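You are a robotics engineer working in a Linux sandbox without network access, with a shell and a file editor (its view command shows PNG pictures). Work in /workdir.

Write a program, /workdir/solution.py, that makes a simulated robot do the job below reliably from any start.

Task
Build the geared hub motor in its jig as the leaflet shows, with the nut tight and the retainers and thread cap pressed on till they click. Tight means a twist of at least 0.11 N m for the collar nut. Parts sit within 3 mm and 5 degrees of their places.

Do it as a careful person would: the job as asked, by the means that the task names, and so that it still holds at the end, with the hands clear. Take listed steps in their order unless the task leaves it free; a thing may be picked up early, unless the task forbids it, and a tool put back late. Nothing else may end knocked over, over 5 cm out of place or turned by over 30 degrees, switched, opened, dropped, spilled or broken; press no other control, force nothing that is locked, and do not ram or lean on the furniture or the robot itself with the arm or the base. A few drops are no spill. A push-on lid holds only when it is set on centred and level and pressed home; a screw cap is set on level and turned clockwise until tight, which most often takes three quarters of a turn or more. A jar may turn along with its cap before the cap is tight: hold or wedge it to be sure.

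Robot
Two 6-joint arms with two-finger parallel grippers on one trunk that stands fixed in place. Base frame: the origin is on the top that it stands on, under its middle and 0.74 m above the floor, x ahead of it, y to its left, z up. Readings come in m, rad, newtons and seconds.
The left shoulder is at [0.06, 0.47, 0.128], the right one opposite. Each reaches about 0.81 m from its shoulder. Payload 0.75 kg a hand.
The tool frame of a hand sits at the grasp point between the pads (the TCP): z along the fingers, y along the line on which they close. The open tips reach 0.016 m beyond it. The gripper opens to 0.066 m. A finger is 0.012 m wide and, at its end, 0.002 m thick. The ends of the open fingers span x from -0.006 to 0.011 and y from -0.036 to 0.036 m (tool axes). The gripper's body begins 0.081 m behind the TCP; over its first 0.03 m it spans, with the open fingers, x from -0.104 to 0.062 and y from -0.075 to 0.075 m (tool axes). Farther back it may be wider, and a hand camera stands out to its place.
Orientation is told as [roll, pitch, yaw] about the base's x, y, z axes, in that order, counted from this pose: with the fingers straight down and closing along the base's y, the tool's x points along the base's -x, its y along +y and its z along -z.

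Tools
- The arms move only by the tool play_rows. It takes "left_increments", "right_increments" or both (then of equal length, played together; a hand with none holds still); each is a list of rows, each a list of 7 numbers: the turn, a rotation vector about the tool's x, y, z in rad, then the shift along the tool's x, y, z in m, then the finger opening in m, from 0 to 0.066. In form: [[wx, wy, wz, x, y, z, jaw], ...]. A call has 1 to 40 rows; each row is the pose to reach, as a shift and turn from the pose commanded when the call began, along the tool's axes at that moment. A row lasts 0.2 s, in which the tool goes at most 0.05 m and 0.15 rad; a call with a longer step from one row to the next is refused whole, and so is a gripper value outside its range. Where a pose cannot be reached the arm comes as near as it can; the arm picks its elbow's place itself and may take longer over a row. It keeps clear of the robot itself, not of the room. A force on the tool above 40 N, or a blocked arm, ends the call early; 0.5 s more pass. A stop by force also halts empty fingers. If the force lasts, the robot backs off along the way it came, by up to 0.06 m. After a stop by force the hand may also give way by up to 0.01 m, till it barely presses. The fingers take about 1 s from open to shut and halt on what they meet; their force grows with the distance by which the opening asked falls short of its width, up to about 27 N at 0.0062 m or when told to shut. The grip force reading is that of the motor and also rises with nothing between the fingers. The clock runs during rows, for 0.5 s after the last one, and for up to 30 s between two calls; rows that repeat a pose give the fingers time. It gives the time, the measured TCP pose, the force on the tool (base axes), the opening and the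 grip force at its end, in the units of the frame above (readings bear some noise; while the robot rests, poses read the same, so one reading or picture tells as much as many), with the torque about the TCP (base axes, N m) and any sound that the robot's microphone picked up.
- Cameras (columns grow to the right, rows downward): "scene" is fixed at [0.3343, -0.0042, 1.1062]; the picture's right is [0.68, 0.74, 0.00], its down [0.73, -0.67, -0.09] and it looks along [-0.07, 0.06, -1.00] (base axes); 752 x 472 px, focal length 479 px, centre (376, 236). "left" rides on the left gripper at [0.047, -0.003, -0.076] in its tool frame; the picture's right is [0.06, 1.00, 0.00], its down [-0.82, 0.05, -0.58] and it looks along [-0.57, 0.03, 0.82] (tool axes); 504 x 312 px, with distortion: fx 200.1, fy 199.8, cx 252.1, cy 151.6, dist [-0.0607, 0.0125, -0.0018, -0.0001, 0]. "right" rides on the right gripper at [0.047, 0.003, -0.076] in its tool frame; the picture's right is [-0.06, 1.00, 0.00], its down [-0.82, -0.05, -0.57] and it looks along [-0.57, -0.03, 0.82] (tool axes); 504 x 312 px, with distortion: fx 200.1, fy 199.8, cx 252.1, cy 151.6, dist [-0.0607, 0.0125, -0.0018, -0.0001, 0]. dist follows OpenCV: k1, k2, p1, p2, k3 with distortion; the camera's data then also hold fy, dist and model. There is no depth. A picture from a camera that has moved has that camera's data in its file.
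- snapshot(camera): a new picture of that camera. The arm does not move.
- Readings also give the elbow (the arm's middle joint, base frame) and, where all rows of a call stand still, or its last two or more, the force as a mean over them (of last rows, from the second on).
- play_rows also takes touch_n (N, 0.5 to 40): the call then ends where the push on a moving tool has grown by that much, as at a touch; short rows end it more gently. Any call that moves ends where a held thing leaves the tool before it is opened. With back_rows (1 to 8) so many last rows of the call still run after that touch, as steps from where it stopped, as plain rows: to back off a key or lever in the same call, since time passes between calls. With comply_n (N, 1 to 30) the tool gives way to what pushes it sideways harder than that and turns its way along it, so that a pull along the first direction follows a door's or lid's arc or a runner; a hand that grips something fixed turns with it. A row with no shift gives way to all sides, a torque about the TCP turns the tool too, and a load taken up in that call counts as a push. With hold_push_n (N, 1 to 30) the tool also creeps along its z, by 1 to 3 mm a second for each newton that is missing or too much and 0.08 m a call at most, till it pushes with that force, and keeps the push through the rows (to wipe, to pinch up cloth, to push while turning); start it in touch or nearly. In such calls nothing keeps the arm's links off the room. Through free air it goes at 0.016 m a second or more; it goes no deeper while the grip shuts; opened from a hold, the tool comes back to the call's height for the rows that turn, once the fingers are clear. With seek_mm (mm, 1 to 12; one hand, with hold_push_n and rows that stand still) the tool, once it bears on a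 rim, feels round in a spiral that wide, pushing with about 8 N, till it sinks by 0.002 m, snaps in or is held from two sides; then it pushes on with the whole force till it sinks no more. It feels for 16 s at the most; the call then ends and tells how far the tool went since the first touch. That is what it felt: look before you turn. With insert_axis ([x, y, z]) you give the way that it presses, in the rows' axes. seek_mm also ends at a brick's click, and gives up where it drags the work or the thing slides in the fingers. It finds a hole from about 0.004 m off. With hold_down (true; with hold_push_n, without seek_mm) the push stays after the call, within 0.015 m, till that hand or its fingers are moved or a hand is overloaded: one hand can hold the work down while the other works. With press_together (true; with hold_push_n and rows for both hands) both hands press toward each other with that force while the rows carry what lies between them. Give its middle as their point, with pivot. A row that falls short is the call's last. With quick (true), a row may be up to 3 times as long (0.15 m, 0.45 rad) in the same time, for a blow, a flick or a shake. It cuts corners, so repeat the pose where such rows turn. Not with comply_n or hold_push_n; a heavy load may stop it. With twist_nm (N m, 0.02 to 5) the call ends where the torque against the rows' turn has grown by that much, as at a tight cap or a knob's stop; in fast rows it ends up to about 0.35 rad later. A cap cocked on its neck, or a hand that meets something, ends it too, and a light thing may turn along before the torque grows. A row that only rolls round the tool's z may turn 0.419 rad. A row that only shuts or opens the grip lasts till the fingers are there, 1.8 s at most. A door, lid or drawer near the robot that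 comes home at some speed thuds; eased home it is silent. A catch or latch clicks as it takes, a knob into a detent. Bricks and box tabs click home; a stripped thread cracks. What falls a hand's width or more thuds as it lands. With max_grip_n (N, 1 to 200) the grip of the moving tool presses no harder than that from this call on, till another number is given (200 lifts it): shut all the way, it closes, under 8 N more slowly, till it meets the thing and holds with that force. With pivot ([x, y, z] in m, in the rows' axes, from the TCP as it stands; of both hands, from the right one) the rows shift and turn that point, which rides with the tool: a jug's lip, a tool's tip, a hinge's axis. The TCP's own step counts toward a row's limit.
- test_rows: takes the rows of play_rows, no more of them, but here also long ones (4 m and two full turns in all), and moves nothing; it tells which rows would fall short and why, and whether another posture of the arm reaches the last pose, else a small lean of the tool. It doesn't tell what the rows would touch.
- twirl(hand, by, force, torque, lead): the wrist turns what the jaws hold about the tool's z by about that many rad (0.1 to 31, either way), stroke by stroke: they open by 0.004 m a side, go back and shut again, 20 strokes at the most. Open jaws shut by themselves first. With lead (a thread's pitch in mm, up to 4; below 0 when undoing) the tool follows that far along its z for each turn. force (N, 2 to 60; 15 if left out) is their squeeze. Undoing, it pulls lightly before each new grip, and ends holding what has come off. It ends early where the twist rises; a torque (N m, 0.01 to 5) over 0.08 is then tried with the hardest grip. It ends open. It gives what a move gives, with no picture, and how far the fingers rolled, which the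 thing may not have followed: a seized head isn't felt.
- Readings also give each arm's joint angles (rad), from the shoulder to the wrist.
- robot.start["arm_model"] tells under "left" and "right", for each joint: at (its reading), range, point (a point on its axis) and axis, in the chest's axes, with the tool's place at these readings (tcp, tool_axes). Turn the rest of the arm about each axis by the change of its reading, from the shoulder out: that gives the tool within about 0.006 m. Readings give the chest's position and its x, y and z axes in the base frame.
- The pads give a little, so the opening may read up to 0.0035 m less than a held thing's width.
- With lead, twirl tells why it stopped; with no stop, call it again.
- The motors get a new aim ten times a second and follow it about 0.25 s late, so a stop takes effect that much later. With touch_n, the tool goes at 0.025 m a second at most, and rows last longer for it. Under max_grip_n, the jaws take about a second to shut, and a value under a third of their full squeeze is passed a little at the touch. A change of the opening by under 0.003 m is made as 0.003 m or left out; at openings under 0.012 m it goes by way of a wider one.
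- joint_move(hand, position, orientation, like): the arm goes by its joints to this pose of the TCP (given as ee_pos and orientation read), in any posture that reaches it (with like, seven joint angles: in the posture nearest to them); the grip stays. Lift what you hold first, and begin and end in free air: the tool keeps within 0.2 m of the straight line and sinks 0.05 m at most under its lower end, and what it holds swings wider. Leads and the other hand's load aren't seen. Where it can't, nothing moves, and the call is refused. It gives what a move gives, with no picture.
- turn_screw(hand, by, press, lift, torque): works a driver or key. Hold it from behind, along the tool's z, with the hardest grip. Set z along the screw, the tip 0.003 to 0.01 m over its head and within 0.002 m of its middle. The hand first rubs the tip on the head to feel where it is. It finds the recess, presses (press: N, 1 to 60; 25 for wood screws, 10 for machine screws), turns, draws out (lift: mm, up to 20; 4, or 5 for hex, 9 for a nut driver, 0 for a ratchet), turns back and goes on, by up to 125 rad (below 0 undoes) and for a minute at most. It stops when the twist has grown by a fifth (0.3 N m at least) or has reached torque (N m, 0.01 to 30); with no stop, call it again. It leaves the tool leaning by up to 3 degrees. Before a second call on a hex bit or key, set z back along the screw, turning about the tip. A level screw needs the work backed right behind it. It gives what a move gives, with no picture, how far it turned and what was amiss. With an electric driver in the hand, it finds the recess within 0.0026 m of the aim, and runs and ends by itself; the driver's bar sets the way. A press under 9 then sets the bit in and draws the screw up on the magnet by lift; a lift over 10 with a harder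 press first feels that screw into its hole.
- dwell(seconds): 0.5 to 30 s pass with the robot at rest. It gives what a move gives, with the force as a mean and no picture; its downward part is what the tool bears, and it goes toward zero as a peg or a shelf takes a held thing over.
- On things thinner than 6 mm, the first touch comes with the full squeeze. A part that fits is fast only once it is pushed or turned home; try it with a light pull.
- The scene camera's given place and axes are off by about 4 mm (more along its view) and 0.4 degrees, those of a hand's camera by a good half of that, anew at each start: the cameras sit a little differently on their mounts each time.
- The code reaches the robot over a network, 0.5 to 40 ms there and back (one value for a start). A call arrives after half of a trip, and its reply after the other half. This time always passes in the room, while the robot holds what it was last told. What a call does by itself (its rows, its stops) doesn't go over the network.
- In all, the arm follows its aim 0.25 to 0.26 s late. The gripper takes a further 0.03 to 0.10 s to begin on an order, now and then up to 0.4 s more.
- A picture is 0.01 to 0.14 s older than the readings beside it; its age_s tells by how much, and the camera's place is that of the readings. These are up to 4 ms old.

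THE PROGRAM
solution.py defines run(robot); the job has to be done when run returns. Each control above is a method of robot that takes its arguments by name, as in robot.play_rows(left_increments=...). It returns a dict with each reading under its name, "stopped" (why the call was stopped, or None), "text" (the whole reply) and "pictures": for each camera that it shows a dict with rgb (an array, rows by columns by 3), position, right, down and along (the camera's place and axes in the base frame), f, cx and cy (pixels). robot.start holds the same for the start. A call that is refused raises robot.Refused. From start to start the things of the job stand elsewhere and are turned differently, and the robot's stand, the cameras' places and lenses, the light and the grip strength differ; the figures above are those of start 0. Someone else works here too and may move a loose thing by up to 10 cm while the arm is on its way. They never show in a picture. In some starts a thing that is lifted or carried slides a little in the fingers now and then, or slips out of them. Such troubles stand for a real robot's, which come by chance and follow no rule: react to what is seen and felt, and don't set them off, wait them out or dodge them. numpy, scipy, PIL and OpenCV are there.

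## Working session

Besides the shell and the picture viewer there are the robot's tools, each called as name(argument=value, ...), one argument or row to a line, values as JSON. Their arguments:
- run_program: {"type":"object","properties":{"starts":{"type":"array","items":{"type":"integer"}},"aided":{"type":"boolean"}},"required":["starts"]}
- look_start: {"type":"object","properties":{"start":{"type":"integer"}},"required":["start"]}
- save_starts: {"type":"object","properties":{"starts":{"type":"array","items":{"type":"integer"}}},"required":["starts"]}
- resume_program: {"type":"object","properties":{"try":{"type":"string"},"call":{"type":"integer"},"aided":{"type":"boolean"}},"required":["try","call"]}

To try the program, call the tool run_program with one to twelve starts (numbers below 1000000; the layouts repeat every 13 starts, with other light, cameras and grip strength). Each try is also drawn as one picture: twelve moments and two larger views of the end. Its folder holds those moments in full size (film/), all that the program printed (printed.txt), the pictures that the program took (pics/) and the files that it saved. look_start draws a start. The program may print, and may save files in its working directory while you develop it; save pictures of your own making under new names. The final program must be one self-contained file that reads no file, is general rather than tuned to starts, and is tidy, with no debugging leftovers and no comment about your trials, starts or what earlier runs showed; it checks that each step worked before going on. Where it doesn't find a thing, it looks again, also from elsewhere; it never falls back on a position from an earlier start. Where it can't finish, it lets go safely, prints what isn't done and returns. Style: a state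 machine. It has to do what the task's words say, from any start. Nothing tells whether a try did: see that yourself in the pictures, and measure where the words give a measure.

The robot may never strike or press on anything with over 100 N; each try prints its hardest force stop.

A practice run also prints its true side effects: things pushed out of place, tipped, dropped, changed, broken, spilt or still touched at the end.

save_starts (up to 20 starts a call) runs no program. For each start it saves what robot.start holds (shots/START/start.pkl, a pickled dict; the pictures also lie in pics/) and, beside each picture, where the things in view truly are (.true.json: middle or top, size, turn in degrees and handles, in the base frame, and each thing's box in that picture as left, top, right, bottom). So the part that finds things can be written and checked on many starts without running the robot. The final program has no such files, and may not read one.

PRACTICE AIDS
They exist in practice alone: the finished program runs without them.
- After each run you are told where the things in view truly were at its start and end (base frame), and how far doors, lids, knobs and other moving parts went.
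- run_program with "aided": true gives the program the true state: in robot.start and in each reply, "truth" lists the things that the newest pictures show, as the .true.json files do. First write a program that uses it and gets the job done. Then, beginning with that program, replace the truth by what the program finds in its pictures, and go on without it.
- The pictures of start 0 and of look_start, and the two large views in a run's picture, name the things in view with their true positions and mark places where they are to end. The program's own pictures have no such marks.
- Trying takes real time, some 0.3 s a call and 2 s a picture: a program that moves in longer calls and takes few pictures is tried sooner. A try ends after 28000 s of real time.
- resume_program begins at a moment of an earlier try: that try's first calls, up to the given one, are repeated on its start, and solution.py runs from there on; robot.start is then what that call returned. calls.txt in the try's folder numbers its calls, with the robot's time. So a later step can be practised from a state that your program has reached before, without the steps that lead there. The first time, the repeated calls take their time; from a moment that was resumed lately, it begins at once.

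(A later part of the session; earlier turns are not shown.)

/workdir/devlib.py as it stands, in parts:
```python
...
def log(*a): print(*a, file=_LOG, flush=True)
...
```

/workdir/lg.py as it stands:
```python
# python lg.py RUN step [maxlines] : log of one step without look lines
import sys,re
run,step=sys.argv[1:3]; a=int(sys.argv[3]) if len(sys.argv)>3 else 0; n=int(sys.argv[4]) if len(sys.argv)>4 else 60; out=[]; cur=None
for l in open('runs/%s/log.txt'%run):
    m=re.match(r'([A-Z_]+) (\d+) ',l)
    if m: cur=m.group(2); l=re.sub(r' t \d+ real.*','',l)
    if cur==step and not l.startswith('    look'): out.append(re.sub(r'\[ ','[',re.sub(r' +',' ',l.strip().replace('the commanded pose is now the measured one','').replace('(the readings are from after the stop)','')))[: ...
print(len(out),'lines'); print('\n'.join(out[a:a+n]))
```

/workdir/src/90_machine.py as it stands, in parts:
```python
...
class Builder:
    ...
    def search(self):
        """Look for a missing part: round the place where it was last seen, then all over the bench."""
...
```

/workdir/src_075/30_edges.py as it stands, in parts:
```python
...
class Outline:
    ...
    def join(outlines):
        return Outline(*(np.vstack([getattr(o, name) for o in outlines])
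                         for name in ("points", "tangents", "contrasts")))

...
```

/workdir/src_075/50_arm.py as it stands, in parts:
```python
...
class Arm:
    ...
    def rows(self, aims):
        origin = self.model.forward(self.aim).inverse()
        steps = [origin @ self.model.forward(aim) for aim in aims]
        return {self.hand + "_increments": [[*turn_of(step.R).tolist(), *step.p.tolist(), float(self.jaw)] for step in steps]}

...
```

run_program(
  starts=[90,91,92,93,94,95,96,97,98,99],
  aided=true,
)

```text
start 90: the program ran to its end; ended at 1957 s after 1142 calls; force stops 0; side effects: none; picture: runs/075_start90/film.png
truly, at the start (base frame, m): drive cover middle [0.278, -0.113, 0.009], turned 88.0 degrees; sealed bearing middle [0.15, -0.07, 0.005], turned 82.0 degrees; long axle middle [0.065, -0.235, 0.101], turned 90.0 degrees; planet carrier middle [0.306, -0.262, 0.019], turned 68.0 degrees; planet gear middle [0.171, -0.147, 0.006], turned 72.0 degrees; planet gear middle [0.184, -0.208, 0.006], turned 79.0 degrees; planet gear middle [0.186, -0.336, 0.006], turned 118.0 degrees; rotor bell middle [0.065, -0.15, 0.034], turned 90.0 degrees; small stator middle [0.335, 0.201, 0.019], turned 99.0 degrees; hub shell middle [0.023, 0.149, 0.046], turned 66.0 degrees; top cover middle [0.286, 0.32, 0.008], turned 91.0 degrees; sealed bearing middle [0.207, 0.186, 0.005], turned 66.0 degrees; dust seal middle [0.152, 0.375, 0.005], turned 90.0 degrees; brass spacer middle [0.087, 0.331, 0.007], turned 54.0 degrees; thick washer middle [0.2, 0.425, 0.016], turned 90.0 degrees; gear retainer middle [0.195, -0.084, 0.005], turned 78.0 degrees
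truly, at the end (base frame, m): hub shell middle [0.171, 0.041, 0.091], turned 75.0 degrees; top cover middle [0.17, 0.04, 0.141], turned 45.0 degrees; dust seal middle [0.17, 0.04, 0.154], turned 103.0 degrees; thick washer middle [0.17, 0.04, 0.174], turned 10.0 degrees; collar nut middle [0.17, 0.04, 0.183], turned 89.0 degrees; thread cap middle [0.17, 0.04, 0.197], turned 11.0 degrees
The hub motor is built.
calls 1142 real 3932 cpu 265 mem 435 5insex6 5set_ 5insex6 5set_ 16reac 16sear 16insp

start 91: the program ran to its end; ended at 1758 s after 1024 calls; force stops 0; side effects: none; picture: runs/075_start91/film.png
truly, at the start (base frame, m): drive cover middle [0.31, -0.119, 0.009], turned 90.0 degrees; long axle middle [0.065, -0.235, 0.101], turned 90.0 degrees; planet carrier middle [0.295, -0.278, 0.019], turned 61.0 degrees; planet gear middle [0.198, -0.254, 0.006], turned 71.0 degrees; planet gear middle [0.1, -0.345, 0.006], turned 58.0 degrees; rotor bell middle [0.065, -0.15, 0.034], turned 90.0 degrees; small stator middle [0.3, 0.19, 0.019], turned 85.0 degrees; hub shell middle [0.013, 0.153, 0.046], turned 70.0 degrees; top cover middle [0.309, 0.307, 0.008], turned 93.0 degrees; sealed bearing middle [0.178, 0.17, 0.005], turned 122.0 degrees; dust seal middle [0.206, 0.344, 0.005], turned 107.0 degrees; brass spacer middle [0.209, 0.233, 0.007], turned 60.0 degrees; thick washer middle [0.2, 0.425, 0.016], turned 90.0 degrees; gear retainer middle [0.272, 0.124, 0.005], turned 80.0 degrees; gear retainer middle [0.349, 0.021, 0.005], turned 97.0 degrees; gear retainer middle [0.232, 0.178, 0.005], turned 99.0 degrees
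truly, at the end (base frame, m): hub shell middle [0.171, 0.04, 0.091], turned 64.0 degrees; top cover middle [0.17, 0.041, 0.141], turned 48.0 degrees; dust seal middle [0.17, 0.04, 0.154], turned 61.0 degrees; thick washer middle [0.17, 0.04, 0.174], turned 14.0 degrees; collar nut middle [0.17, 0.04, 0.183], turned 107.0 degrees; thread cap middle [0.17, 0.04, 0.197], turned 38.0 degrees
The hub motor is built.
calls 1024 real 3823 cpu 222 mem 418 4insex3 8inse

start 92: the program ran to its end; ended at 1691 s after 992 calls; force stops 0; side effects: none; picture: runs/075_start92/film.png
truly, at the start (base frame, m): drive cover middle [0.277, -0.145, 0.009], turned 92.0 degrees; long axle middle [0.065, -0.235, 0.101], turned 90.0 degrees; planet carrier middle [0.315, -0.28, 0.019], turned 111.0 degrees; planet gear middle [0.159, -0.161, 0.006], turned 62.0 degrees; planet gear middle [0.172, -0.23, 0.006], turned 60.0 degrees; planet gear middle [0.125, -0.311, 0.006], turned 98.0 degrees; rotor bell middle [0.065, -0.15, 0.034], turned 90.0 degrees; small stator middle [0.32, 0.188, 0.019], turned 105.0 degrees; hub shell middle [0.035, 0.194, 0.046], turned 72.0 degrees; top cover middle [0.303, 0.323, 0.008], turned 88.0 degrees; sealed bearing middle [0.169, 0.23, 0.005], turned 123.0 degrees; dust seal middle [0.168, 0.371, 0.005], turned 100.0 degrees; brass spacer middle [0.108, 0.358, 0.007], turned 97.0 degrees; thick washer middle [0.2, 0.425, 0.016], turned 90.0 degrees; gear retainer middle [0.361, 0.022, 0.005], turned 87.0 degrees; gear retainer middle [0.283, 0.003, 0.005], turned 65.0 degrees
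truly, at the end (base frame, m): drive cover middle [0.17, 0.04, 0.049], turned 107.0 degrees; hub shell middle [0.17, 0.04, 0.091], turned 64.0 degrees; top cover middle [0.17, 0.04, 0.141], turned 43.0 degrees; dust seal middle [0.17, 0.04, 0.154], turned 54.0 degrees; brass spacer middle [0.17, 0.04, 0.165], turned 154.0 degrees; thick washer middle [0.17, 0.041, 0.174], turned 13.0 degrees; collar nut middle [0.17, 0.04, 0.183], turned 30.0 degrees; thread cap middle [0.17, 0.04, 0.197], turned 42.0 degrees
The hub motor is built.
calls 992 real 3601 cpu 216 mem 414 9insex2

start 93: the program ran to its end; ended at 1724 s after 1000 calls; force stops 0; side effects: none; picture: runs/075_start93/film.png
truly, at the start (base frame, m): drive cover middle [0.313, -0.159, 0.009], turned 92.0 degrees; sealed bearing middle [0.052, -0.112, 0.005], turned 92.0 degrees; long axle middle [0.065, -0.285, 0.101], turned 90.0 degrees; planet carrier middle [0.306, -0.351, 0.019], turned 68.0 degrees; planet gear middle [0.155, -0.133, 0.006], turned 78.0 degrees; planet gear middle [0.195, -0.232, 0.006], turned 115.0 degrees; planet gear middle [0.199, -0.331, 0.006], turned 76.0 degrees; rotor bell middle [0.065, -0.2, 0.034], turned 90.0 degrees; small stator middle [0.336, 0.155, 0.019], turned 105.0 degrees; hub shell middle [0.018, 0.166, 0.046], turned 110.0 degrees; top cover middle [0.293, 0.292, 0.008], turned 92.0 degrees; sealed bearing middle [0.235, 0.128, 0.005], turned 56.0 degrees; dust seal middle [0.173, 0.242, 0.005], turned 102.0 degrees; thick washer middle [0.2, 0.375, 0.016], turned 90.0 degrees; gear retainer middle [0.345, -0.019, 0.005], turned 102.0 degrees; gear retainer middle [0.306, -0.066, 0.005], turned 112.0 degrees
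truly, at the end (base frame, m): drive cover middle [0.17, -0.01, 0.049], turned 122.0 degrees; hub shell middle [0.17, -0.01, 0.091], turned 132.0 degrees; top cover middle [0.17, -0.01, 0.141], turned 61.0 degrees; dust seal middle [0.17, -0.01, 0.154], turned 70.0 degrees; brass spacer middle [0.17, -0.01, 0.165], turned 118.0 degrees; thick washer middle [0.17, -0.01, 0.174], turned 31.0 degrees; collar nut middle [0.17, -0.01, 0.183], turned -163.0 degrees; thread cap middle [0.17, -0.01, 0.197], turned 172.0 degrees
The hub motor is built.
calls 1000 real 3706 cpu 216 mem 420

start 94: the program ran to its end; ended at 1676 s after 960 calls; force stops 0; side effects: none; picture: runs/075_start94/film.png
truly, at the start (base frame, m): drive cover middle [0.299, -0.14, 0.009], turned 96.0 degrees; sealed bearing middle [0.156, -0.081, 0.005], turned 109.0 degrees; long axle middle [0.065, -0.235, 0.101], turned 90.0 degrees; planet carrier middle [0.324, -0.304, 0.019], turned 101.0 degrees; planet gear middle [0.154, -0.163, 0.006], turned 94.0 degrees; planet gear middle [0.146, -0.247, 0.006], turned 104.0 degrees; planet gear middle [0.068, -0.314, 0.006], turned 81.0 degrees; rotor bell middle [0.065, -0.15, 0.034], turned 90.0 degrees; small stator middle [0.317, 0.183, 0.019], turned 77.0 degrees; hub shell middle [0.022, 0.229, 0.046], turned 85.0 degrees; top cover middle [0.312, 0.321, 0.008], turned 98.0 degrees; sealed bearing middle [0.144, 0.219, 0.005], turned 106.0 degrees; dust seal middle [0.146, 0.283, 0.005], turned 85.0 degrees; brass spacer middle [0.125, 0.337, 0.007], turned 74.0 degrees; thick washer middle [0.2, 0.425, 0.016], turned 90.0 degrees; gear retainer middle [0.362, 0.026, 0.005], turned 108.0 degrees
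truly, at the end (base frame, m): drive cover middle [0.17, 0.04, 0.049], turned 126.0 degrees; hub shell middle [0.17, 0.04, 0.091], turned 93.0 degrees; top cover middle [0.17, 0.04, 0.141], turned 53.0 degrees; dust seal middle [0.17, 0.04, 0.154], turned 52.0 degrees; brass spacer middle [0.17, 0.041, 0.165], turned 41.0 degrees; thick washer middle [0.17, 0.041, 0.174], turned 11.0 degrees; collar nut middle [0.17, 0.041, 0.183], turned 91.0 degrees; thread cap middle [0.17, 0.041, 0.197], turned 3.0 degrees
The hub motor is built.
calls 960 real 3463 cpu 216 mem 418

start 95: the program ran to its end; ended at 1783 s after 1073 calls; force stops 0; side effects: none; picture: runs/075_start95/film.png
truly, at the start (base frame, m): drive cover middle [0.329, -0.217, 0.009], turned 87.0 degrees; sealed bearing middle [0.236, -0.151, 0.005], turned 96.0 degrees; long axle middle [0.115, -0.285, 0.101], turned 90.0 degrees; planet carrier middle [0.343, -0.372, 0.019], turned 64.0 degrees; planet gear middle [0.22, -0.225, 0.006], turned 122.0 degrees; planet gear middle [0.228, -0.288, 0.006], turned 83.0 degrees; planet gear middle [0.169, -0.387, 0.006], turned 82.0 degrees; rotor bell middle [0.115, -0.2, 0.034], turned 90.0 degrees; small stator middle [0.352, 0.104, 0.019], turned 89.0 degrees; hub shell middle [0.061, 0.16, 0.046], turned 95.0 degrees; top cover middle [0.35, 0.282, 0.008], turned 102.0 degrees; sealed bearing middle [0.269, 0.111, 0.005], turned 87.0 degrees; dust seal middle [0.105, 0.3, 0.005], turned 92.0 degrees; brass spacer middle [0.204, 0.165, 0.007], turned 83.0 degrees; thick washer middle [0.25, 0.375, 0.016], turned 90.0 degrees; gear retainer middle [0.332, -0.093, 0.005], turned 76.0 degrees
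truly, at the end (base frame, m): hub shell middle [0.221, -0.01, 0.091], turned 117.0 degrees; top cover middle [0.22, -0.009, 0.141], turned 56.0 degrees; dust seal middle [0.22, -0.009, 0.154], turned 75.0 degrees; thick washer middle [0.22, -0.009, 0.174], turned 28.0 degrees; collar nut middle [0.22, -0.009, 0.183], turned 29.0 degrees; thread cap middle [0.22, -0.009, 0.197], turned 177.0 degrees
The hub motor is built.
calls 1073 real 3901 cpu 226 mem 425 6reac 6sear 6insp 8inse

start 96: the program ran to its end; ended at 1707 s after 983 calls; force stops 0; side effects: none; picture: runs/075_start96/film.png
truly, at the start (base frame, m): drive cover middle [0.311, -0.124, 0.009], turned 79.0 degrees; sealed bearing middle [0.159, -0.073, 0.005], turned 90.0 degrees; long axle middle [0.065, -0.235, 0.101], turned 90.0 degrees; planet carrier middle [0.342, -0.267, 0.019], turned 90.0 degrees; planet gear middle [0.183, -0.152, 0.006], turned 57.0 degrees; planet gear middle [0.18, -0.221, 0.006], turned 120.0 degrees; planet gear middle [0.229, -0.299, 0.006], turned 70.0 degrees; rotor bell middle [0.065, -0.15, 0.034], turned 90.0 degrees; small stator middle [0.317, 0.181, 0.019], turned 103.0 degrees; hub shell middle [0.047, 0.225, 0.046], turned 108.0 degrees; top cover middle [0.296, 0.323, 0.008], turned 83.0 degrees; sealed bearing middle [0.187, 0.223, 0.005], turned 108.0 degrees; dust seal middle [0.171, 0.368, 0.005], turned 86.0 degrees; brass spacer middle [0.179, 0.281, 0.007], turned 95.0 degrees; thick washer middle [0.2, 0.425, 0.016], turned 90.0 degrees; gear retainer middle [0.219, -0.1, 0.005], turned 93.0 degrees
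truly, at the end (base frame, m): hub shell middle [0.17, 0.04, 0.091], turned 84.0 degrees; top cover middle [0.17, 0.04, 0.141], turned 38.0 degrees; dust seal middle [0.17, 0.04, 0.154], turned 37.0 degrees; thick washer middle [0.17, 0.04, 0.174], turned 14.0 degrees; collar nut middle [0.17, 0.04, 0.183], turned 162.0 degrees; thread cap middle [0.17, 0.04, 0.197], turned 49.0 degrees
The hub motor is built.
calls 983 real 3674 cpu 212 mem 416

start 97: the program ran to its end; ended at 1721 s after 986 calls; force stops 0; side effects: none; picture: runs/075_start97/film.png
truly, at the start (base frame, m): drive cover middle [0.288, -0.176, 0.009], turned 98.0 degrees; sealed bearing middle [0.155, -0.162, 0.005], turned 82.0 degrees; long axle middle [0.065, -0.285, 0.101], turned 90.0 degrees; planet carrier middle [0.302, -0.304, 0.019], turned 87.0 degrees; planet gear middle [0.18, -0.222, 0.006], turned 87.0 degrees; planet gear middle [0.215, -0.283, 0.006], turned 80.0 degrees; planet gear middle [0.249, -0.391, 0.006], turned 109.0 degrees; rotor bell middle [0.065, -0.2, 0.034], turned 90.0 degrees; small stator middle [0.322, 0.105, 0.019], turned 84.0 degrees; hub shell middle [0.006, 0.179, 0.046], turned 71.0 degrees; top cover middle [0.278, 0.259, 0.008], turned 93.0 degrees; sealed bearing middle [0.19, 0.134, 0.005], turned 63.0 degrees; dust seal middle [0.181, 0.232, 0.005], turned 108.0 degrees; brass spacer middle [0.041, 0.308, 0.007], turned 81.0 degrees; thick washer middle [0.2, 0.375, 0.016], turned 90.0 degrees; gear retainer middle [0.305, -0.056, 0.005], turned 86.0 degrees
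truly, at the end (base frame, m): drive cover middle [0.17, -0.01, 0.049], turned 129.0 degrees; hub shell middle [0.17, -0.011, 0.091], turned 95.0 degrees; top cover middle [0.17, -0.011, 0.141], turned 62.0 degrees; dust seal middle [0.17, -0.011, 0.154], turned 79.0 degrees; brass spacer middle [0.17, -0.011, 0.165], turned 82.0 degrees; thick washer middle [0.17, -0.012, 0.174], turned 32.0 degrees; collar nut middle [0.17, -0.012, 0.183], turned 91.0 degrees; thread cap middle [0.17, -0.012, 0.197], turned 37.0 degrees
The hub motor is built.
calls 986 real 3687 cpu 232 mem 415 14reac 14sear 14insp

start 98: the program ran to its end; ended at 1755 s after 1009 calls; force stops 0; side effects: none; picture: runs/075_start98/film.png
truly, at the start (base frame, m): drive cover middle [0.291, -0.172, 0.009], turned 78.0 degrees; sealed bearing middle [0.142, -0.071, 0.005], turned 87.0 degrees; long axle middle [0.065, -0.235, 0.101], turned 90.0 degrees; planet carrier middle [0.306, -0.302, 0.019], turned 90.0 degrees; planet gear middle [0.172, -0.134, 0.006], turned 104.0 degrees; planet gear middle [0.172, -0.21, 0.006], turned 113.0 degrees; planet gear middle [0.166, -0.296, 0.006], turned 130.0 degrees; rotor bell middle [0.065, -0.15, 0.034], turned 90.0 degrees; small stator middle [0.33, 0.154, 0.019], turned 89.0 degrees; hub shell middle [0.016, 0.147, 0.046], turned 76.0 degrees; top cover middle [0.32, 0.304, 0.008], turned 91.0 degrees; sealed bearing middle [0.176, 0.157, 0.005], turned 98.0 degrees; dust seal middle [0.178, 0.266, 0.005], turned 57.0 degrees; brass spacer middle [-0.005, 0.325, 0.007], turned 118.0 degrees; thick washer middle [0.2, 0.425, 0.016], turned 90.0 degrees; gear retainer middle [0.329, -0.071, 0.005], turned 123.0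 degrees
truly, at the end (base frame, m): hub shell middle [0.171, 0.04, 0.091], turned 79.0 degrees; top cover middle [0.17, 0.04, 0.141], turned 45.0 degrees; dust seal middle [0.17, 0.041, 0.154], turned 23.0 degrees; thick washer middle [0.17, 0.041, 0.174], turned 11.0 degrees; collar nut middle [0.17, 0.04, 0.183], turned 27.0 degrees; thread cap middle [0.17, 0.04, 0.197], turned -9.0 degrees
The hub motor is built.
calls 1009 real 3668 cpu 214 mem 411 8inse

start 99: the program ran to its end; ended at 1809 s after 1049 calls; force stops 0; side effects: none; picture: runs/075_start99/film.png
truly, at the start (base frame, m): drive cover middle [0.302, -0.142, 0.009], turned 74.0 degrees; sealed bearing middle [0.176, -0.073, 0.005], turned 85.0 degrees; long axle middle [0.065, -0.235, 0.101], turned 90.0 degrees; planet carrier middle [0.281, -0.313, 0.019], turned 76.0 degrees; planet gear middle [0.171, -0.174, 0.006], turned 105.0 degrees; planet gear middle [0.154, -0.251, 0.006], turned 78.0 degrees; planet gear middle [0.156, -0.31, 0.006], turned 86.0 degrees; rotor bell middle [0.065, -0.15, 0.034], turned 90.0 degrees; small stator middle [0.296, 0.191, 0.019], turned 98.0 degrees; hub shell middle [-0.007, 0.168, 0.046], turned 90.0 degrees; top cover middle [0.304, 0.332, 0.008], turned 87.0 degrees; sealed bearing middle [0.158, 0.227, 0.005], turned 122.0 degrees; dust seal middle [0.173, 0.303, 0.005], turned 117.0 degrees; brass spacer middle [0.059, 0.305, 0.007], turned 59.0 degrees; thick washer middle [0.2, 0.425, 0.016], turned 90.0 degrees; gear retainer middle [0.335, -0.019, 0.005], turned 50.0 degrees
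truly, at the end (base frame, m): hub shell middle [0.17, 0.041, 0.091], turned 84.0 degrees; top cover middle [0.17, 0.04, 0.141], turned 43.0 degrees; dust seal middle [0.17, 0.04, 0.154], turned 85.0 degrees; thick washer middle [0.17, 0.04, 0.174], turned 14.0 degrees; collar nut middle [0.17, 0.04, 0.183], turned 88.0 degrees; thread cap middle [0.17, 0.04, 0.197], turned 0.0 degrees
The hub motor is built.
calls 1049 real 3960 cpu 277 mem 433 8reac 8sear 8insp 13inse
```

```bash
cd /workdir; cat > t96.py <<'E'
# compact view of a step: last line of each state
import sys,re
run,step=sys.argv[1:3]; cur=None; st=None; rows=[]
for l in open('runs/%s/log.txt'%run):
    l=re.sub(r'\[ ','[',re.sub(r' +',' ',l.strip()))
    m=re.match(r'([A-Z_]+) (\d+) ',l)
    if m:
        st,cur=m.groups()
        if cur==step: rows.append([st,[]])
    elif cur==step and not l.startswith('look'): rows[-1][1].append(l)
for st,ls in rows:
    fits=[l for l in ls if l.startswith('fit')]; mv=[l for l in ls if re.match(r'\d+ (part|tip)',l)]
    if st=='INSERT': print(st,min(mv,key=lambda l:float(re.search(r'\[(.*?)\]',l).group(1).split()[2])),'n',len(mv))
    elif st=='ALIGN': print(st,re.sub(r'at \[.*?\] ','',max(fits,key=lambda l:l.split()[2]))[4:])
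    elif st in('CHOOSE',): print(st,*ls)
    elif st=='GRASP': print(st,mv[-2])
    elif st in('REVIEW','CHECK'): print(st,*[l[4:] for l in fits],sep='\n  ')
E
python t96.py 075_start90 5 | cut -c1-150; python t96.py 075_start90 4 | cut -c1-150
```

```text
CHOOSE plan right to carrier m3.7 at [181. -337. 0.] lean 30 twist -153 -> 2
GRASP 262 tip [-0.4 -0.5 4.3] F [0.7 0.5 3.6] T 0.00 w 33.9
ALIGN gear s0.83 d [0. 0.1 -0.1] [-0.1 -0. 0. ] tilt 1.0 ERR [-0.1 0.1 0.3] tilt 1
INSERT 276 part [-0.4 0.2 91. ] tilt 0.1 F [0.3 -3.5 5.3] T -0.01 w 33.9 n 5
ALIGN gear s0.81 d [0.1 0.6 -0.4] [0.3 -0.1 -0. ] tilt 0.8 ERR [-0.2 0.1 -0.5] tilt 1
INSERT 283 part [-1.4 0.5 92.4] tilt 0.4 F [-0.3 -0.4 5.6] T 0.04 w 33.9 n 4
ALIGN gear s0.87 d [0.1 0.6 -0.3] [0.4 -0.1 -0. ] tilt 0.8 ERR [-0. 0.1 -0. ] tilt 1
INSERT 292 part [-0.4 1.3 92.2] tilt 0.2 F [-0.4 0.8 5.1] T -0.01 w 33.9 n 5
ALIGN gear s0.84 d [0. 0.1 -0. ] [0. -0. -0.] tilt 0.7 ERR [-0.2 0.2 0.7] tilt 1
INSERT 300 part [-1.3 -1. 91.9] tilt 0.4 F [0.2 -0.3 5.3] T -0.02 w 33.9 n 5
ALIGN gear s0.82 d [0. 0.1 -0.1] [0.1 -0. -0. ] tilt 0.7 ERR [-0.5 0.6 -0.5] tilt 1
INSERT 308 part [-2. -0.4 91.7] tilt 0.5 F [0.4 -0.4 10. ] T 0.04 w 33.9 n 6
ALIGN gear s0.67 d [-0.1 0.6 -0.3] [0.6 0.2 -0. ] tilt 0.9 ERR [-0.2 0.5 -0.4] tilt 1
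INSERT 316 part [0.8 0.8 91.9] tilt 0.2 F [0.4 0.4 4.5] T 0.06 w 33.8 n 4
ALIGN gear s0.86 d [-0.1 -0.4 -0.3] [-0.4 0.1 -0. ] tilt 0.4 ERR [-0.3 -1.2 -0.7] tilt 1
INSERT 328 part [-0.4 -0.6 0.6] tilt 0.1 F [0.6 0.3 1.9] T 0.02 w 33.8 n 1
REVIEW
  axle s0.79 at [166.8 38.6 12. ] d [-0.1 0. 0. ] [0.8 -0.2 0. ] tilt 0.1 ERR [0.4 -0.3 -0. ] tilt 0
  carrier s0.72 at [166.8 38.9 63. ] d [0.7 1. 0. ] [-0. 0. -15.9] tilt 0.6 ERR [0.4 -0. -0. ] tilt 0
  carrier s0.70 at [166.7 38.9 63. ] d [0.6 1. 0. ] [-0. 0. 2.1] tilt 0.6 ERR [0.4 -0. -0. ] tilt 0
CHOOSE plan right to carrier m3.7 at [180. -338. 0.] lean 30 twist -153 -> 2
GRASP 342 tip [-0.4 -0.7 4.7] F [0. 0. 2.2] T -0.01 w 33.9
ALIGN gear s0.79 d [0. 0.1 -0.1] [-0.2 0.1 -0. ] tilt 0.4 ERR [-0.3 -0.4 0.7] tilt 0
INSERT 355 part [-0.2 0.2 90. ] tilt 0.2 F [-1. -5.6 7.5] T 0.04 w 33.9 n 5
ALIGN gear s0.80 d [0.1 0.6 -0.3] [-0.9 0.3 -0. ] tilt 0.5 ERR [0.1 0.5 -0.4] tilt 1
INSERT 363 part [-0. -0.9 91.5] tilt 0.2 F [-0.8 -4.6 4.6] T -0.01 w 33.9 n 5
ALIGN gear s0.81 d [0.1 0.5 -0.2] [0.2 -0.1 -0. ] tilt 0.9 ERR [0.2 -0. 0.1] tilt 0
INSERT 369 part [-1.5 0.8 91.3] tilt 0.2 F [-1.6 -5.9 8.5] T 0.09 w 33.9 n 5
ALIGN gear s0.80 d [-0. 0.1 -0. ] [0.1 0. 0. ] tilt 0.4 ERR [0. -0.1 0.2] tilt 0
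INSERT 379 part [1. -1.4 91.8] tilt 0.3 F [0.2 -0.8 11.1] T -0.01 w 33.9 n 5
ALIGN gear s0.88 d [-0. -0. -0.2] [-0.7 0.4 0. ] tilt 0.8 ERR [0.3 0.7 0.4] tilt 1
INSERT 386 part [1. 2.1 91.6] tilt 0.3 F [-0.3 -3.8 9.2] T -0.02 w 33.9 n 5
ALIGN gear s0.82 d [0.1 0.2 0. ] [0.6 -0.2 -0. ] tilt 1.4 ERR [0.4 0.8 -0.3] tilt 1
INSERT 392 part [-2.5 -2.3 91.7] tilt 0.3 F [-0.6 0. 5. ] T 0.01 w 33.9 n 4
ALIGN gear s0.85 d [0. -0.1 -0.1] [-0.4 -0.1 0. ] tilt 0.3 ERR [-0.1 -0.6 -0.6] tilt 1
INSERT 404 part [0. 0.4 0. ] tilt 0.2 F [-0.4 1.8 7.3] T -0.09 w 33.9 n 2
REVIEW
  axle s0.75 at [166.9 38.7 12. ] d [0.1 0.1 0. ] [-0.1 -0.2 0. ] tilt 0.1 ERR [0.2 -0.1 -0. ] tilt 0
  carrier s0.70 at [166.7 39.1 63. ] d [0.3 -0.9 0. ] [0. 0. -0.7] tilt 0.5 ERR [0.2 0.2 -0. ] tilt 0
  carrier s0.70 at [166.7 39.1 63. ] d [0.3 -0.9 0. ] [-0. -0. 5.3] tilt 0.5 ERR [0.2 0.2 -0. ] tilt 0
CHOOSE plan right to carrier m3.7 at [181. -336. 0.] lean 30 twist -153 -> 3
GRASP 419 tip [0.2 -0.4 5.2] F [1.1 0.5 -0.5] T -0.02 w 33.9
ALIGN gear s0.83 d [0. 0.1 -0.1] [-0.1 0.1 -0. ] tilt 0.1 ERR [-0.5 0.4 0.5] tilt 0
INSERT 441 part [-0.3 -0.1 73.3] tilt 0.2 F [-0.9 -2.6 5.4] T 0.01 w 33.8 n 10
CHECK
  axle s0.74 at [166.9 38.8 12. ] d [0. 0.2 0. ] [-0.1 0. -0. ] tilt 0.2 ERR [0.2 0.3 -0. ] tilt 0
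  carrier s0.71 at [166.9 39.4 63. ] d [0.2 -0.2 0. ] [0. -0. -0.1] tilt 0.4 ERR [0.4 -0.5 -0. ] tilt 0
  carrier s0.70 at [166.9 39.4 63. ] d [0.2 -0.2 0. ] [0. -0.1 5.9] tilt 0.4 ERR [0.4 -0.5 -0. ] tilt 0
  gear s0.83 at [162. 9.9 73.1] d [0. 0.2 0.1] [-0.1 0.2 -0. ] tilt 0.4 ERR [-0.4 0.1 0.1] tilt 0
  gear s0.83 at [161.9 9.9 73.1] d [-0.1 0. -0. ] [0.1 0.3 -0. ] tilt 0.6 ERR [-0.4 0.1 0.1] tilt 0
CHOOSE plan right to carrier m3.7 at [179. -209. 0.] lean 30 twist -155 -> 79
GRASP 235 tip [-0.7 -0.5 4.9] F [0.4 0.5 1.3] T -0.01 w 34.1
ALIGN gear s0.80 d [-0.1 0. -0. ] [-0. 0.3 0. ] tilt 0.4 ERR [0.1 -0.3 -0.4] tilt 1
INSERT 249 part [-0.7 -0.2 73.5] tilt 0.4 F [2.1 2.1 7. ] T 0.08 w 34.1 n 6
CHECK
  axle s0.70 at [166.8 38.6 12. ] d [-0.1 -0. 0. ] [-0.1 0.7 0. ] tilt 0.8 ERR [-0.2 0.1 -0. ] tilt 1
  carrier s0.70 at [166.8 39.7 63. ] d [-0.1 0.2 0. ] [0. -0. 1.] tilt 0.7 ERR [-0.4 0. -0. ] tilt 1
  carrier s0.70 at [166.9 39.7 63. ] d [-0.1 0.2 0. ] [-0. -0. -5.] tilt 0.7 ERR [-0.4 0. -0. ] tilt 1
  gear s0.76 at [195.2 50.4 73.1] d [0.1 0.2 0.1] [0.7 -0.2 -0. ] tilt 0.7 ERR [-0.3 -0.3 0.1] tilt 1
  gear s0.78 at [195.4 50.6 73.1] d [0.1 0.2 0. ] [1.1 -0.7 -0. ] tilt 1.7 ERR [-0.2 -0.2 0.1] tilt 1
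```

```bash
cd /workdir && python lg.py 075_start90 5 0 400 | awk '/^ALIGN/{p=1} p' | grep -v "fit gear" | sed 's/ T [-0-9.]* / /; s/ERR.*//' | cut -c1-110 | head -42; echo ...; python lg.py 075_start90 5 0 400 | grep "fit carrier" | cut -c1-75 | sed 's/at \[[^]]*\]//' | paste - - | cut -c1-130
```

```text
ALIGN 5 gear call 268
270 part [0.5 0.4 95.7] tilt 0.1 F [-0.3 0.9 0.5] w 33.9
271 part [0.8 0.5 94.6] tilt 0.1 F [0.6 -2.4 -0.3] w 33.9
272 part [0.3 -0.3 94.9] tilt 0.2 F [0.5 -0.2 0.9] w 33.9
INSERT 5 gear call 272
273 part [-0.8 -0.4 93.5] tilt 0.2 F [-0.8 -1.8 0.8] w 33.9
274 part [-0.5 0.4 91.4] tilt 0.2 F [0.2 0. 1.9] w 33.9
275 part [-0.6 0.2 91.2] tilt 0.1 F [-0.7 -4. 8.2] w 33.9
276 part [-0.4 0.2 91. ] tilt 0.1 F [0.3 -3.5 5.3] w 33.9
277 part [0.2 -0.1 99.1] tilt 0.1 F [0.2 0.6 -3.2] w 33.9
ALIGN 5 gear call 277
fit carrier s0.53 at [166.9 42. 63. ] d [0.1 2.3 0. ] [0. -0. 4.3] tilt 0.7 
fit carrier s0.37 at [167.7 40.5 63. ] d [0.9 0.8 0. ] [0. 0. 3.1] tilt 0.7 
279 part [0.7 -0.3 94.8] tilt 0.0 F [-0.3 -4.1 -0.6] w 33.9
280 part [-0.4 0. 95.6] tilt 0.2 F [-0.1 0.4 -0.1] w 33.9
INSERT 5 gear call 280
281 part [-0.1 0.3 92.9] tilt 0.0 F [-0.9 -2.1 1. ] w 33.9
282 part [-0.4 0.3 92.5] tilt 0.1 F [-0.4 -1.1 5.1] w 33.9
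283 part [-1.4 0.5 92.4] tilt 0.4 F [-0.3 -0.4 5.6] w 33.9
284 part [-1. -0.3 100.4] tilt 0.2 F [0.1 0.6 -2.2] w 33.9
ALIGN 5 gear call 284
fit carrier s0.53 at [166.7 40.1 63. ] d [-0.2 -1.9 0. ] [0. 0. 3.9] tilt 0.7 
fit carrier s0.51 at [166.6 40.1 63. ] d [-0.3 -1.9 0. ] [0. -0. 0.7] tilt 0.7 
286 part [-0.7 2.1 94.6] tilt 0.2 F [-0.9 -2.6 -1.3] w 33.9
287 part [0.1 -0. 94.9] tilt 0.3 F [-1.1 -3.8 -1.4] w 33.9
288 part [-0.2 0.9 95.1] tilt 0.2 F [-1. -1.3 0.1] w 33.9
INSERT 5 gear call 288
289 part [0.1 1.2 92.9] tilt 0.1 F [0.8 2.4 0.4] w 33.9
290 part [-0.9 1.6 92.6] tilt 0.4 F [1.1 1.8 5.4] w 33.9
291 part [-0.8 1.7 92.5] tilt 0.3 F [-0.4 -3.3 0.6] w 33.9
292 part [-0.4 1.3 92.2] tilt 0.2 F [-0.4 0.8 5.1] w 33.9
293 part [-0.3 0.8 100.6] tilt 0.2 F [-0.2 0.1 -3.4] w 33.9
ALIGN 5 gear call 293
fit carrier s0.55 at [166.7 39.6 63. ] d [0. -0.5 0. ] [0. 0. 0.4] tilt 0.7 
fit carrier s0.49 at [166.8 39.6 63. ] d [0.1 -0.5 0. ] [0. 0. 3.2] tilt 0.7 
295 part [0.1 -2.1 95.5] tilt 0.2 F [1.9 5. -1.3] w 33.9
296 part [0.1 -1.5 95.5] tilt 0.3 F [0.7 3. -0.6] w 33.9
INSERT 5 gear call 296
297 part [-0.1 -1.6 93. ] tilt 0.1 F [-0.4 -3.4 -0.8] w 33.9
298 part [-1.4 -1.2 92.2] tilt 0.3 F [-0.3 0.7 4.9] w 33.9
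299 part [-1.1 -1.3 92. ] tilt 0.2 F [-0.9 -1.8 2.7] w 33.9
300 part [-1.3 -1. 91.9] tilt 0.4 F [0.2 -0.3 5.3] w 33.9
...
fit carrier s0.53  d [0.1 2.3 0. ] [0. -0. 4.3] tilt 0.7	fit carrier s0.37  d [0.9 0.8 0. ] [0. 0. 3.1] tilt 0.7
fit carrier s0.53  d [-0.2 -1.9 0. ] [0. 0. 3.9] tilt 0	fit carrier s0.51  d [-0.3 -1.9 0. ] [0. -0. 0.7] tilt 
fit carrier s0.55  d [0. -0.5 0. ] [0. 0. 0.4] tilt 0.7	fit carrier s0.49  d [0.1 -0.5 0. ] [0. 0. 3.2] tilt 0.
fit carrier s0.64  d [-0. -0.5 0. ] [-0. 0. 3.3] tilt 0	fit carrier s0.63  d [0. -0.5 0. ] [-0. -0. -2.5] tilt 
fit carrier s0.59  d [-0.3 -0.5 0. ] [0. -0. 3.4] tilt 	fit carrier s0.57  d [-0.3 -0.4 0. ] [-0. -0. 3.4] tilt
fit carrier s0.72  d [0.7 1. 0. ] [-0. 0. -15.9] tilt 0	fit carrier s0.70  d [0.6 1. 0. ] [-0. 0. 2.1] tilt 0.6
fit carrier s0.59  d [-0.2 0.3 0. ] [-0. 0. -0.3] tilt 	fit carrier s0.59  d [-0.1 0.3 0. ] [0. -0.1 5.8] tilt 
fit carrier s0.50  d [0.2 2.1 0. ] [-0. -0. 2.4] tilt 0	fit carrier s0.45  d [0.3 2.1 0. ] [0. -0. -0.1] tilt 0
fit carrier s0.62  d [-0.3 -1.7 0. ] [-0. 0. -1.7] tilt	fit carrier s0.57  d [-0.3 -1.7 0. ] [-0.1 0.1 -4.9] ti
fit carrier s0.53  d [0.1 0.5 0. ] [-0. 0. -1.3] tilt 0	fit carrier s0.53  d [0.1 0.5 0. ] [-0. -0. 4.6] tilt 0
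fit carrier s0.53  d [0.6 1.2 0. ] [-0. -0. 3.2] tilt 0	fit carrier s0.48  d [0.3 1. 0. ] [0. 0. -2.4] tilt 0.6 
fit carrier s0.50  d [-0.7 -1.5 0. ] [-0. -0. -0.9] til	fit carrier s0.50  d [-0.7 -1.5 0. ] [0. 0. 0.3] tilt 0
fit carrier s0.70  d [0.3 -0.9 0. ] [0. 0. -0.7] tilt 0	fit carrier s0.70  d [0.3 -0.9 0. ] [-0. -0. 5.3] tilt 
fit carrier s0.63  d [0. 0.2 0. ] [-0. -0. -0.1] tilt 0	fit carrier s0.63  d [0. 0.2 0. ] [-0. -0. -6.] tilt 0.
fit carrier s0.71  d [0.2 -0.2 0. ] [0. -0. -0.1] tilt 	fit carrier s0.70  d [0.2 -0.2 0. ] [0. -0.1 5.9] tilt 
```

```bash
cd /workdir && cat > t97.py <<'E'
import glob,re,collections,sys
N=collections.Counter(); out=collections.defaultdict(list)
for f in sorted(glob.glob('runs/0[5-9]*/log.txt')):
    if f[5:8] not in sys.argv[1:]: continue
    cur=None; st=None; P=collections.defaultdict(list); bench=False
    for l in open(f):
        m=re.match(r'([A-Z_]+) (\d+) (.*) call',l)
        if m:
            st,cur,kind=m.groups()
            if st=='INSERT': P[int(cur),kind].append(999)
        elif st=='INSERT':
            m=re.search(r'part \[(.*?)\]',l)
            if m: p=P[int(cur),kind]; p[-1]=min(p[-1],float(m.group(1).split()[2]))
    for (k,kind),v in P.items():
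        v=[z for z in v if z>10]; N[kind]+=1
        if len(v)>1: out[kind].append('%s/%d: %s'%(f[5:-8].replace('_start',':'),k,' '.join('%.1f'%z for z in v)))
for k in out: print(k,N[k],len(out[k])); print('  '+'\n  '.join(out[k]))
E
python t97.py 050 052 056 061 063 075
```

```text
nut 40 1
  050:34/18: 199.4 199.4 190.9 191.3 191.3 191.3 184.3
gear 167 4
  050:39/4: 89.9 89.0 88.1 73.2
  052:47/6: 90.1 73.0
  075:90/5: 91.0 92.4 92.2 91.9 91.7 91.9 90.0 91.5 91.3 91.8 91.6 91.7 73.3
  075:91/4: 90.9 89.5 88.9 72.8
retainer 161 10
  050:39/9: 90.0 90.3 87.3
  052:49/9: 89.9 90.0 91.1 90.2 91.5 92.4 86.8
  061:63/9: 90.4 89.7 87.1
  061:64/8: 90.3 86.6
  061:68/8: 90.3 86.9
  063:76/9: 90.6 90.6 91.6 90.7 91.1 91.0 90.6 90.2 91.8 86.9
  075:91/8: 90.3 87.0
  075:92/9: 89.8 89.8 86.9
  075:95/8: 90.9 87.1
  075:98/8: 89.9 86.5
cap 40 2
  050:39/19: 194.3 194.2 194.5 194.7 194.0
  061:63/19: 198.0 197.7 192.2
bearing 101 1
  056:53/1: 57.4 57.3 57.3 57.2 56.8
bell 50 1
  061:65/10: 197.3 197.5 197.1 197.4 196.7 197.2 196.5 196.8 196.1 196.5 196.2 196.4 196.9 196.8 196.7 196.9 196.2 196.5 194.6
top cover 47 1
  075:99/13: 136.7 133.2
```

```bash
cd /workdir && sed -n '/^class Fit/,$p' src/30_edges.py; cat tf.py | head -40; python t96.py 063_start76 9 | cut -c1-120 | grep -v ALIGN; python lg.py 063_start76 9 0 400 | grep "fit carrier" | sed 's/at \[[^]]*\]//; s/tilt.*//; s/fit carrier//' | paste - - | cut -c1-130
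```

```text
class Fit:
    """A body's pose fitted to edges. The columns of freedom are its likely steps away from the guess."""

    def __init__(self, views, outline_of, guess, freedom, reaches=(3, 2, 1.5, 1.5), start=0.0):
        amounts = np.zeros(freedom.shape[1]) + start
        self.support = 0.0
        for reach in reaches:
            pose = guess.moved(freedom @ amounts)
            seen = []
            for view in views:
                outline = outline_of(view, pose)
                if len(outline.points):
                    pixels, normals = outline.project(view, pose)
                    seen.append((view, outline.points, normals,
                                 *find_edges(view, pixels, normals, outline.contrasts, reach)))
            if not seen:
                break
            weight = np.concatenate([entry[4] for entry in seen])

            def misses(step):
                trial = guess.moved(freedom @ (amounts + step))
                return np.concatenate([((view.pixels(trial.apply(points)) - found) * normals).sum(1)
                                       for view, points, normals, found, _ in seen])

            miss, J = slopes(misses, len(amounts), 1e-3)
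            step = np.zeros(len(amounts))
            for scale in np.geomspace(reach, 0.3 * reach, 5):
                trust = weight / (1 + ((miss + J @ step) / scale) ** 2) ** 2 / EDGE_NOISE ** 2 / 4
                normal = J.T @ (J * trust[:, None]) + np.eye(len(amounts))
                step = -np.linalg.solve(normal, J.T @ (trust * miss) + amounts)
            amounts = amounts + step
            self.support = weight @ (np.abs(miss + J @ step) < 0.6) / max(len(miss), FEWEST_POINTS)
        self.pose = guess.moved(freedom @ amounts)
        self.merit = self.support - 0.006 * amounts @ amounts


def edge_merits(views, outline_of, guess, steps):
    """For each step away from the guess, how well the outline then lies on edges."""
    turns = Rotation.from_rotvec(steps[:, 3:]).as_matrix() @ guess.R
    merits = [np.zeros((len(steps), 1))]
    for view in views:
        outline = outline_of(view, guess)
        outline = outline.only(slice(None, None, len(outline.points) // 120 + 1))
        if len(outline.points):
            pixels, ahead = (view.pixels(points @ turns.transpose(0, 2, 1) + (guess.p + steps[:, None, :3]))
                             for points in (outline.points, outline.points + 1e-4 * outline.tangents))
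            along, slope = unit(ahead - pixels + 1e-12), sample(view.gradient(), pixels)
            change = slope[..., 3:] * along[..., :1] - slope[..., :3] * along[..., 1:]
            merits.append(np.tanh(expected_part(change, outline.contrasts) / 10))
    return np.hstack(merits).mean(1)


def best_fit(views, outline_of, guesses, freedom, tries=600):
    """The best of the fits that begin at the most promising ones of many poses round the guesses."""
    amounts = np.random.default_rng(0).normal(0, 1.2, (tries, freedom.shape[1])) * (np.arange(tries) > 0)[:, None]
    merits = np.array([edge_merits(views, outline_of, guess, amounts @ freedom.T) for guess in guesses])
    merits -= 0.006 * (amounts ** 2).sum(1)
    fits = []
    for _ in range(4):
        n, best = np.unravel_index(merits.argmax(), merits.shape)
        fits.append(Fit(views, outline_of, guesses[n], freedom, (2.5, 1.5, 1.5), amounts[best]))
        merits[n, np.linalg.norm(amounts - amounts[best], axis=1) < 0.5] = -np.inf
    return max(fits, key=lambda fit: fit.merit)


def freedom(shift, twist=(0, 0, 0), axes=np.eye(3), lever=(0, 0, 0)):
    """Likely shifts along and turns about the given axes, as steps of a pose that lies a lever off the pivot."""
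    steps = np.kron(np.eye(2), axes) * np.r_[shift, twist]
    steps[:3] += np.cross(steps[3:].T, lever).T
    return steps[:, steps.any(0)]


FINGER_EDGES = np.array([[[14.22, 12.04, -8], [9.89, 3.34, 13]],
                         [[7, 0, 15.9], [1.5, 0, 15.7]],
                         [[-1.34, 0.23, 13], [-13.44, 3.57, -20]]]) * MM


FINGER_BLOCKS = np.array([[[9.3, 0, 16], [9.3, 2.2, 16], [0, 0, 16], [0, 2.2, 16],
                           [20, 5, -40], [20, 24, -40], [-22, 5, -42], [-22, 24, -42]],
                          [[24, 6, -37], [24, 25, -37], [27, 7, -50], [27, 26, -50],
                           [18, 7, -68], [18, 27, -68], [-24, 6, -56], [-24, 26, -56]]]) * MM


def cover_fingers(view, hand, width):
    """Mark the pixels that the fingers hide."""
    for block in FINGER_BLOCKS:
        for side in (-1, 1):
            corners = (block + [0, width / 2, 0]) * [1, side, 1]
            points = np.linspace(corners[:, None], corners, 8).reshape(-1, 3)
            pixels = np.clip(view.pixels(hand.apply(points)), -900, 1400)
            cv2.fillConvexPoly(view.covered, cv2.convexHull(np.int32(np.rint(pixels))), 1)
    view.covered = cv2.dilate(view.covered, np.ones((5, 5), np.uint8))


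def finger_outline(width):
    edges = []
    for side in (-1, 1):
        for ends, count in zip(FINGER_EDGES, (20, 8, 24)):
            start, end = ((ends + [0, width / 2, 0]) * [1, side, 1])[::side]
            edges.append(segment(start, end, count, [0, 1, 0]))
    return Outline.join(edges)


def find_fingers(views, mount, width):
    """The hand's pose in its camera's axes, from the open fingers' outline in the mean of some views."""
    mean = copy.copy(views[0])
    mean.rgb = np.mean([view.rgb for view in views], 0)
    mean.pose = Pose(CAMERA_ON_HAND + [0, mount.p[1], 0], mount.R)
    outline = finger_outline(width)
    fit = Fit([mean], lambda view, pose: outline, Pose(), freedom([3 * MM] * 3, [0.3 * DEG] * 3), (14, 7, 3, 1.5, 1.5))
    return mean.pose.inverse() @ fit.pose, fit.support
# python tf.py RUN filter... : tiles of fits (filter: step=8 state=CHECK kind=retainer pad=3 max=12)
from dev import *
run=sys.argv[1]; opt=dict(a.split('=') for a in sys.argv[2:])
def loadfits(run):
    F,V=undump('runs/%s/fits.pkl'%run)
    for v in V.values(): v.rgb=cv2.imdecode(v.rgb,1); v.covered=cv2.imdecode(v.covered,0); v.blurred=None
    return F,V
if __name__=='__main__':
    F,V=loadfits(run); ims=[]
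    for f in F:
        if all(str(f[k]) in opt[k].split(',') for k in ('step','state','kind') if k in opt) and int(opt.get('from',0))<=f['views'][0]<=int(opt.get('to',1e9)):
            for n in f['views']:
                im=overlay(V[n],SHAPES[f['kind']],f['pose'],int(opt.get('size',300)),float(opt.get('pad',1.5)))
                cv2.putText(im,'%d %s %s s%.2f'%(n,f['state'][:5],f['kind'],f['support']),(3,14),0,.45,(0,255,0),1); ims.append(im)
    print(len(ims)); sheet(ims[:int(opt.get('max',16))],'v/tf.png',int(opt.get('cols',4)),1)
CHOOSE plan right to carrier m4.3 at [345. 1. 0.] lean 20 twist 1 -> 4
GRASP 462 tip [1.1 -0.9 2.1] F [-0.4 0.5 0.4] T 0.02 w 12.8
INSERT 474 part [0.4 -0.1 90.6] tilt 0.2 F [-1.8 -2.4 6.1] T 0.01 w 12.8 n 6
INSERT 485 part [-0.2 0.2 90.6] tilt 0.1 F [-1.5 -3.8 5.1] T -0.01 w 12.8 n 6
INSERT 492 part [-0.1 -1.1 91.6] tilt 0.1 F [-0.8 -3. 5.7] T -0.02 w 12.8 n 4
INSERT 502 part [0.5 0.3 90.7] tilt 0.3 F [-1.1 -5.6 6.4] T 0.03 w 12.8 n 5
INSERT 509 part [0.7 -1.2 91.1] tilt 0.2 F [-0.2 -2.6 5.6] T 0.00 w 12.8 n 4
INSERT 516 part [-0.7 0.9 91. ] tilt 0.1 F [-2.7 -4.9 7.9] T 0.00 w 12.8 n 5
INSERT 525 part [-0.3 0.5 3.4] tilt 0.1 F [-4.7 -2.3 1.6] T 0.02 w 12.8 n 2
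REVIEW
  axle s0.74 n273 at [171.3 -7.6 12. ] d [0.1 0. 0. ] [-0.5 0. 0. ] tilt 0.6 ERR [-0.7 -0.2 -0. ] tilt 0
  carrier s0.70 n1182 at [171.7 -6.4 63. ] d [-0.2 -0.6 0. ] [0. 0. 1.5] tilt 0.2 ERR [-0.5 0.2 -0. ] tilt 0
  carrier s0.70 n1182 at [171.7 -6.3 63. ] d [-0.2 -0.6 0. ] [-0. -0. -4.5] tilt 0.2 ERR [-0.5 0.2 -0. ] tilt 0
CHOOSE plan right to carrier m4.3 at [344. 2. 0.] lean 20 twist 1 -> -10
GRASP 538 tip [0.4 -0.4 3.5] F [0. -1.1 1.7] T 0.01 w 13.0
INSERT 550 part [0.1 -0.2 90.6] tilt 0.1 F [-0.8 -1.6 7.5] T -0.04 w 13.0 n 5
INSERT 557 part [0.3 -0.1 90.2] tilt 0.2 F [0.2 -3. 7.1] T -0.02 w 13.0 n 5
INSERT 566 part [-0.2 -3. 91.8] tilt 0.2 F [1.2 0.5 3.3] T 0.01 w 13.0 n 4
INSERT 576 part [-0.2 2. 86.9] tilt 0.1 F [-0.1 1. 2.7] T -0.04 w 13.0 n 5
CHECK
  axle s0.77 n272 at [171.3 -7.7 12. ] d [-0. -0.1 0. ] [0.4 -0.3 -0. ] tilt 0.2 ERR [-0.2 0.1 -0. ] tilt 0
  carrier s0.74 n1144 at [171.3 -6.8 63. ] d [0.4 0.1 0. ] [0. 0. -0.5] tilt 0.4 ERR [-0. 0.7 -0. ] tilt 0
  carrier s0.74 n1144 at [171.3 -6.8 63. ] d [0.4 0.1 0. ] [0. 0. 5.5] tilt 0.4 ERR [-0. 0.7 -0. ] tilt 0
  retainer s0.80 n151 at [166.9 -36.6 86.4] d [-0.2 0. -0.4] [-0.3 -0. 0. ] tilt 0.2 ERR [-32.2 -40.3 0.9] tilt 0
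  retainer s0.79 n150 at [166.9 -36.7 86.4] d [0. -0.1 -0. ] [-1.1 -0.1 -0. ] tilt 1.1 ERR [-32.2 -40.3 0.9] tilt 0
CHECK
  axle s0.81 n275 at [171.3 -7.8 12. ] d [-0. -0.1 0. ] [0.1 0.1 0. ] tilt 0.0 ERR [-0. -0.1 -0. ] tilt 0
  carrier s0.69 n1171 at [171.3 -7.2 63. ] d [-0. -0.2 0. ] [0. -0. 0.4] tilt 0.5 ERR [0.1 0.2 -0. ] tilt 0
  carrier s0.70 n1171 at [171.3 -7.2 63. ] d [-0.1 -0.2 0. ] [-0. 0.1 -5.6] tilt 0.5 ERR [0.1 0.3 -0. ] tilt 0
  retainer s0.85 n147 at [167.2 -37.2 85.5] d [-0.2 -0.1 1. ] [0.2 -0.3 0. ] tilt 0.7 ERR [-32. -40.9 0. ] tilt 0
  retainer s0.86 n144 at [167.4 -37. 85.7] d [0.3 0.2 0.2] [1.9 -2.6 0. ] tilt 3.9 ERR [-31.9 -40.9 0.2] tilt 0
 s0.72 n202  d [0.4 1.1 0. ] [0. -0. -1.2] 	 s0.72 n202  d [0.4 1.1 0. ] [0. 0. 4.7] 
 s0.71 n210  d [0.1 0.1 0. ] [0. -0. -0.2] 	 s0.70 n210  d [0.1 0.1 0. ] [-0. 0. 5.8] 
 s0.72 n227  d [-0.1 0. 0. ] [-0. 0. 0.7] 	 s0.71 n227  d [-0.1 0. 0. ] [-0. 0.1 -5.3] 
 s0.69 n223  d [-0.8 0.2 0. ] [0. 0. 1.7] 	 s0.69 n225  d [0.1 0. 0. ] [-0. 0.1 -6. ] 
 s0.64 n242  d [0.5 -0.1 0. ] [0. -0. -1.] 	 s0.65 n242  d [0.6 -0.1 0. ] [0. -0. 4.7] 
 s0.70 n1182  d [-0.2 -0.6 0. ] [0. 0. 1.5] 	 s0.70 n1182  d [-0.2 -0.6 0. ] [-0. -0. -4.5] 
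 s0.69 n314  d [-0.1 0.5 0. ] [0. 0. 0.2] 	 s0.68 n314  d [-0.1 0.5 0. ] [-0. -0. -5.8] 
 s0.69 n311  d [-0. -0.4 0. ] [0. 0. 0.6] 	 s0.69 n311  d [-0.1 -0.4 0. ] [0. 0. -5.4] 
 s0.70 n308  d [-0.3 -0.1 0. ] [-0. -0. 0.3] 	 s0.70 n308  d [-0.3 -0.1 0. ] [-0. -0. -5.7] 
 s0.66 n250  d [-0.1 -0.1 0. ] [-0. -0. -0.] 	 s0.65 n251  d [-0.1 -0.1 0. ] [-0. -0. 5.9] 
 s0.74 n1144  d [0.4 0.1 0. ] [0. 0. -0.5] 	 s0.74 n1144  d [0.4 0.1 0. ] [0. 0. 5.5] 
 s0.69 n1171  d [-0. -0.2 0. ] [0. -0. 0.4] 	 s0.70 n1171  d [-0.1 -0.2 0. ] [-0. 0.1 -5.6] 
```

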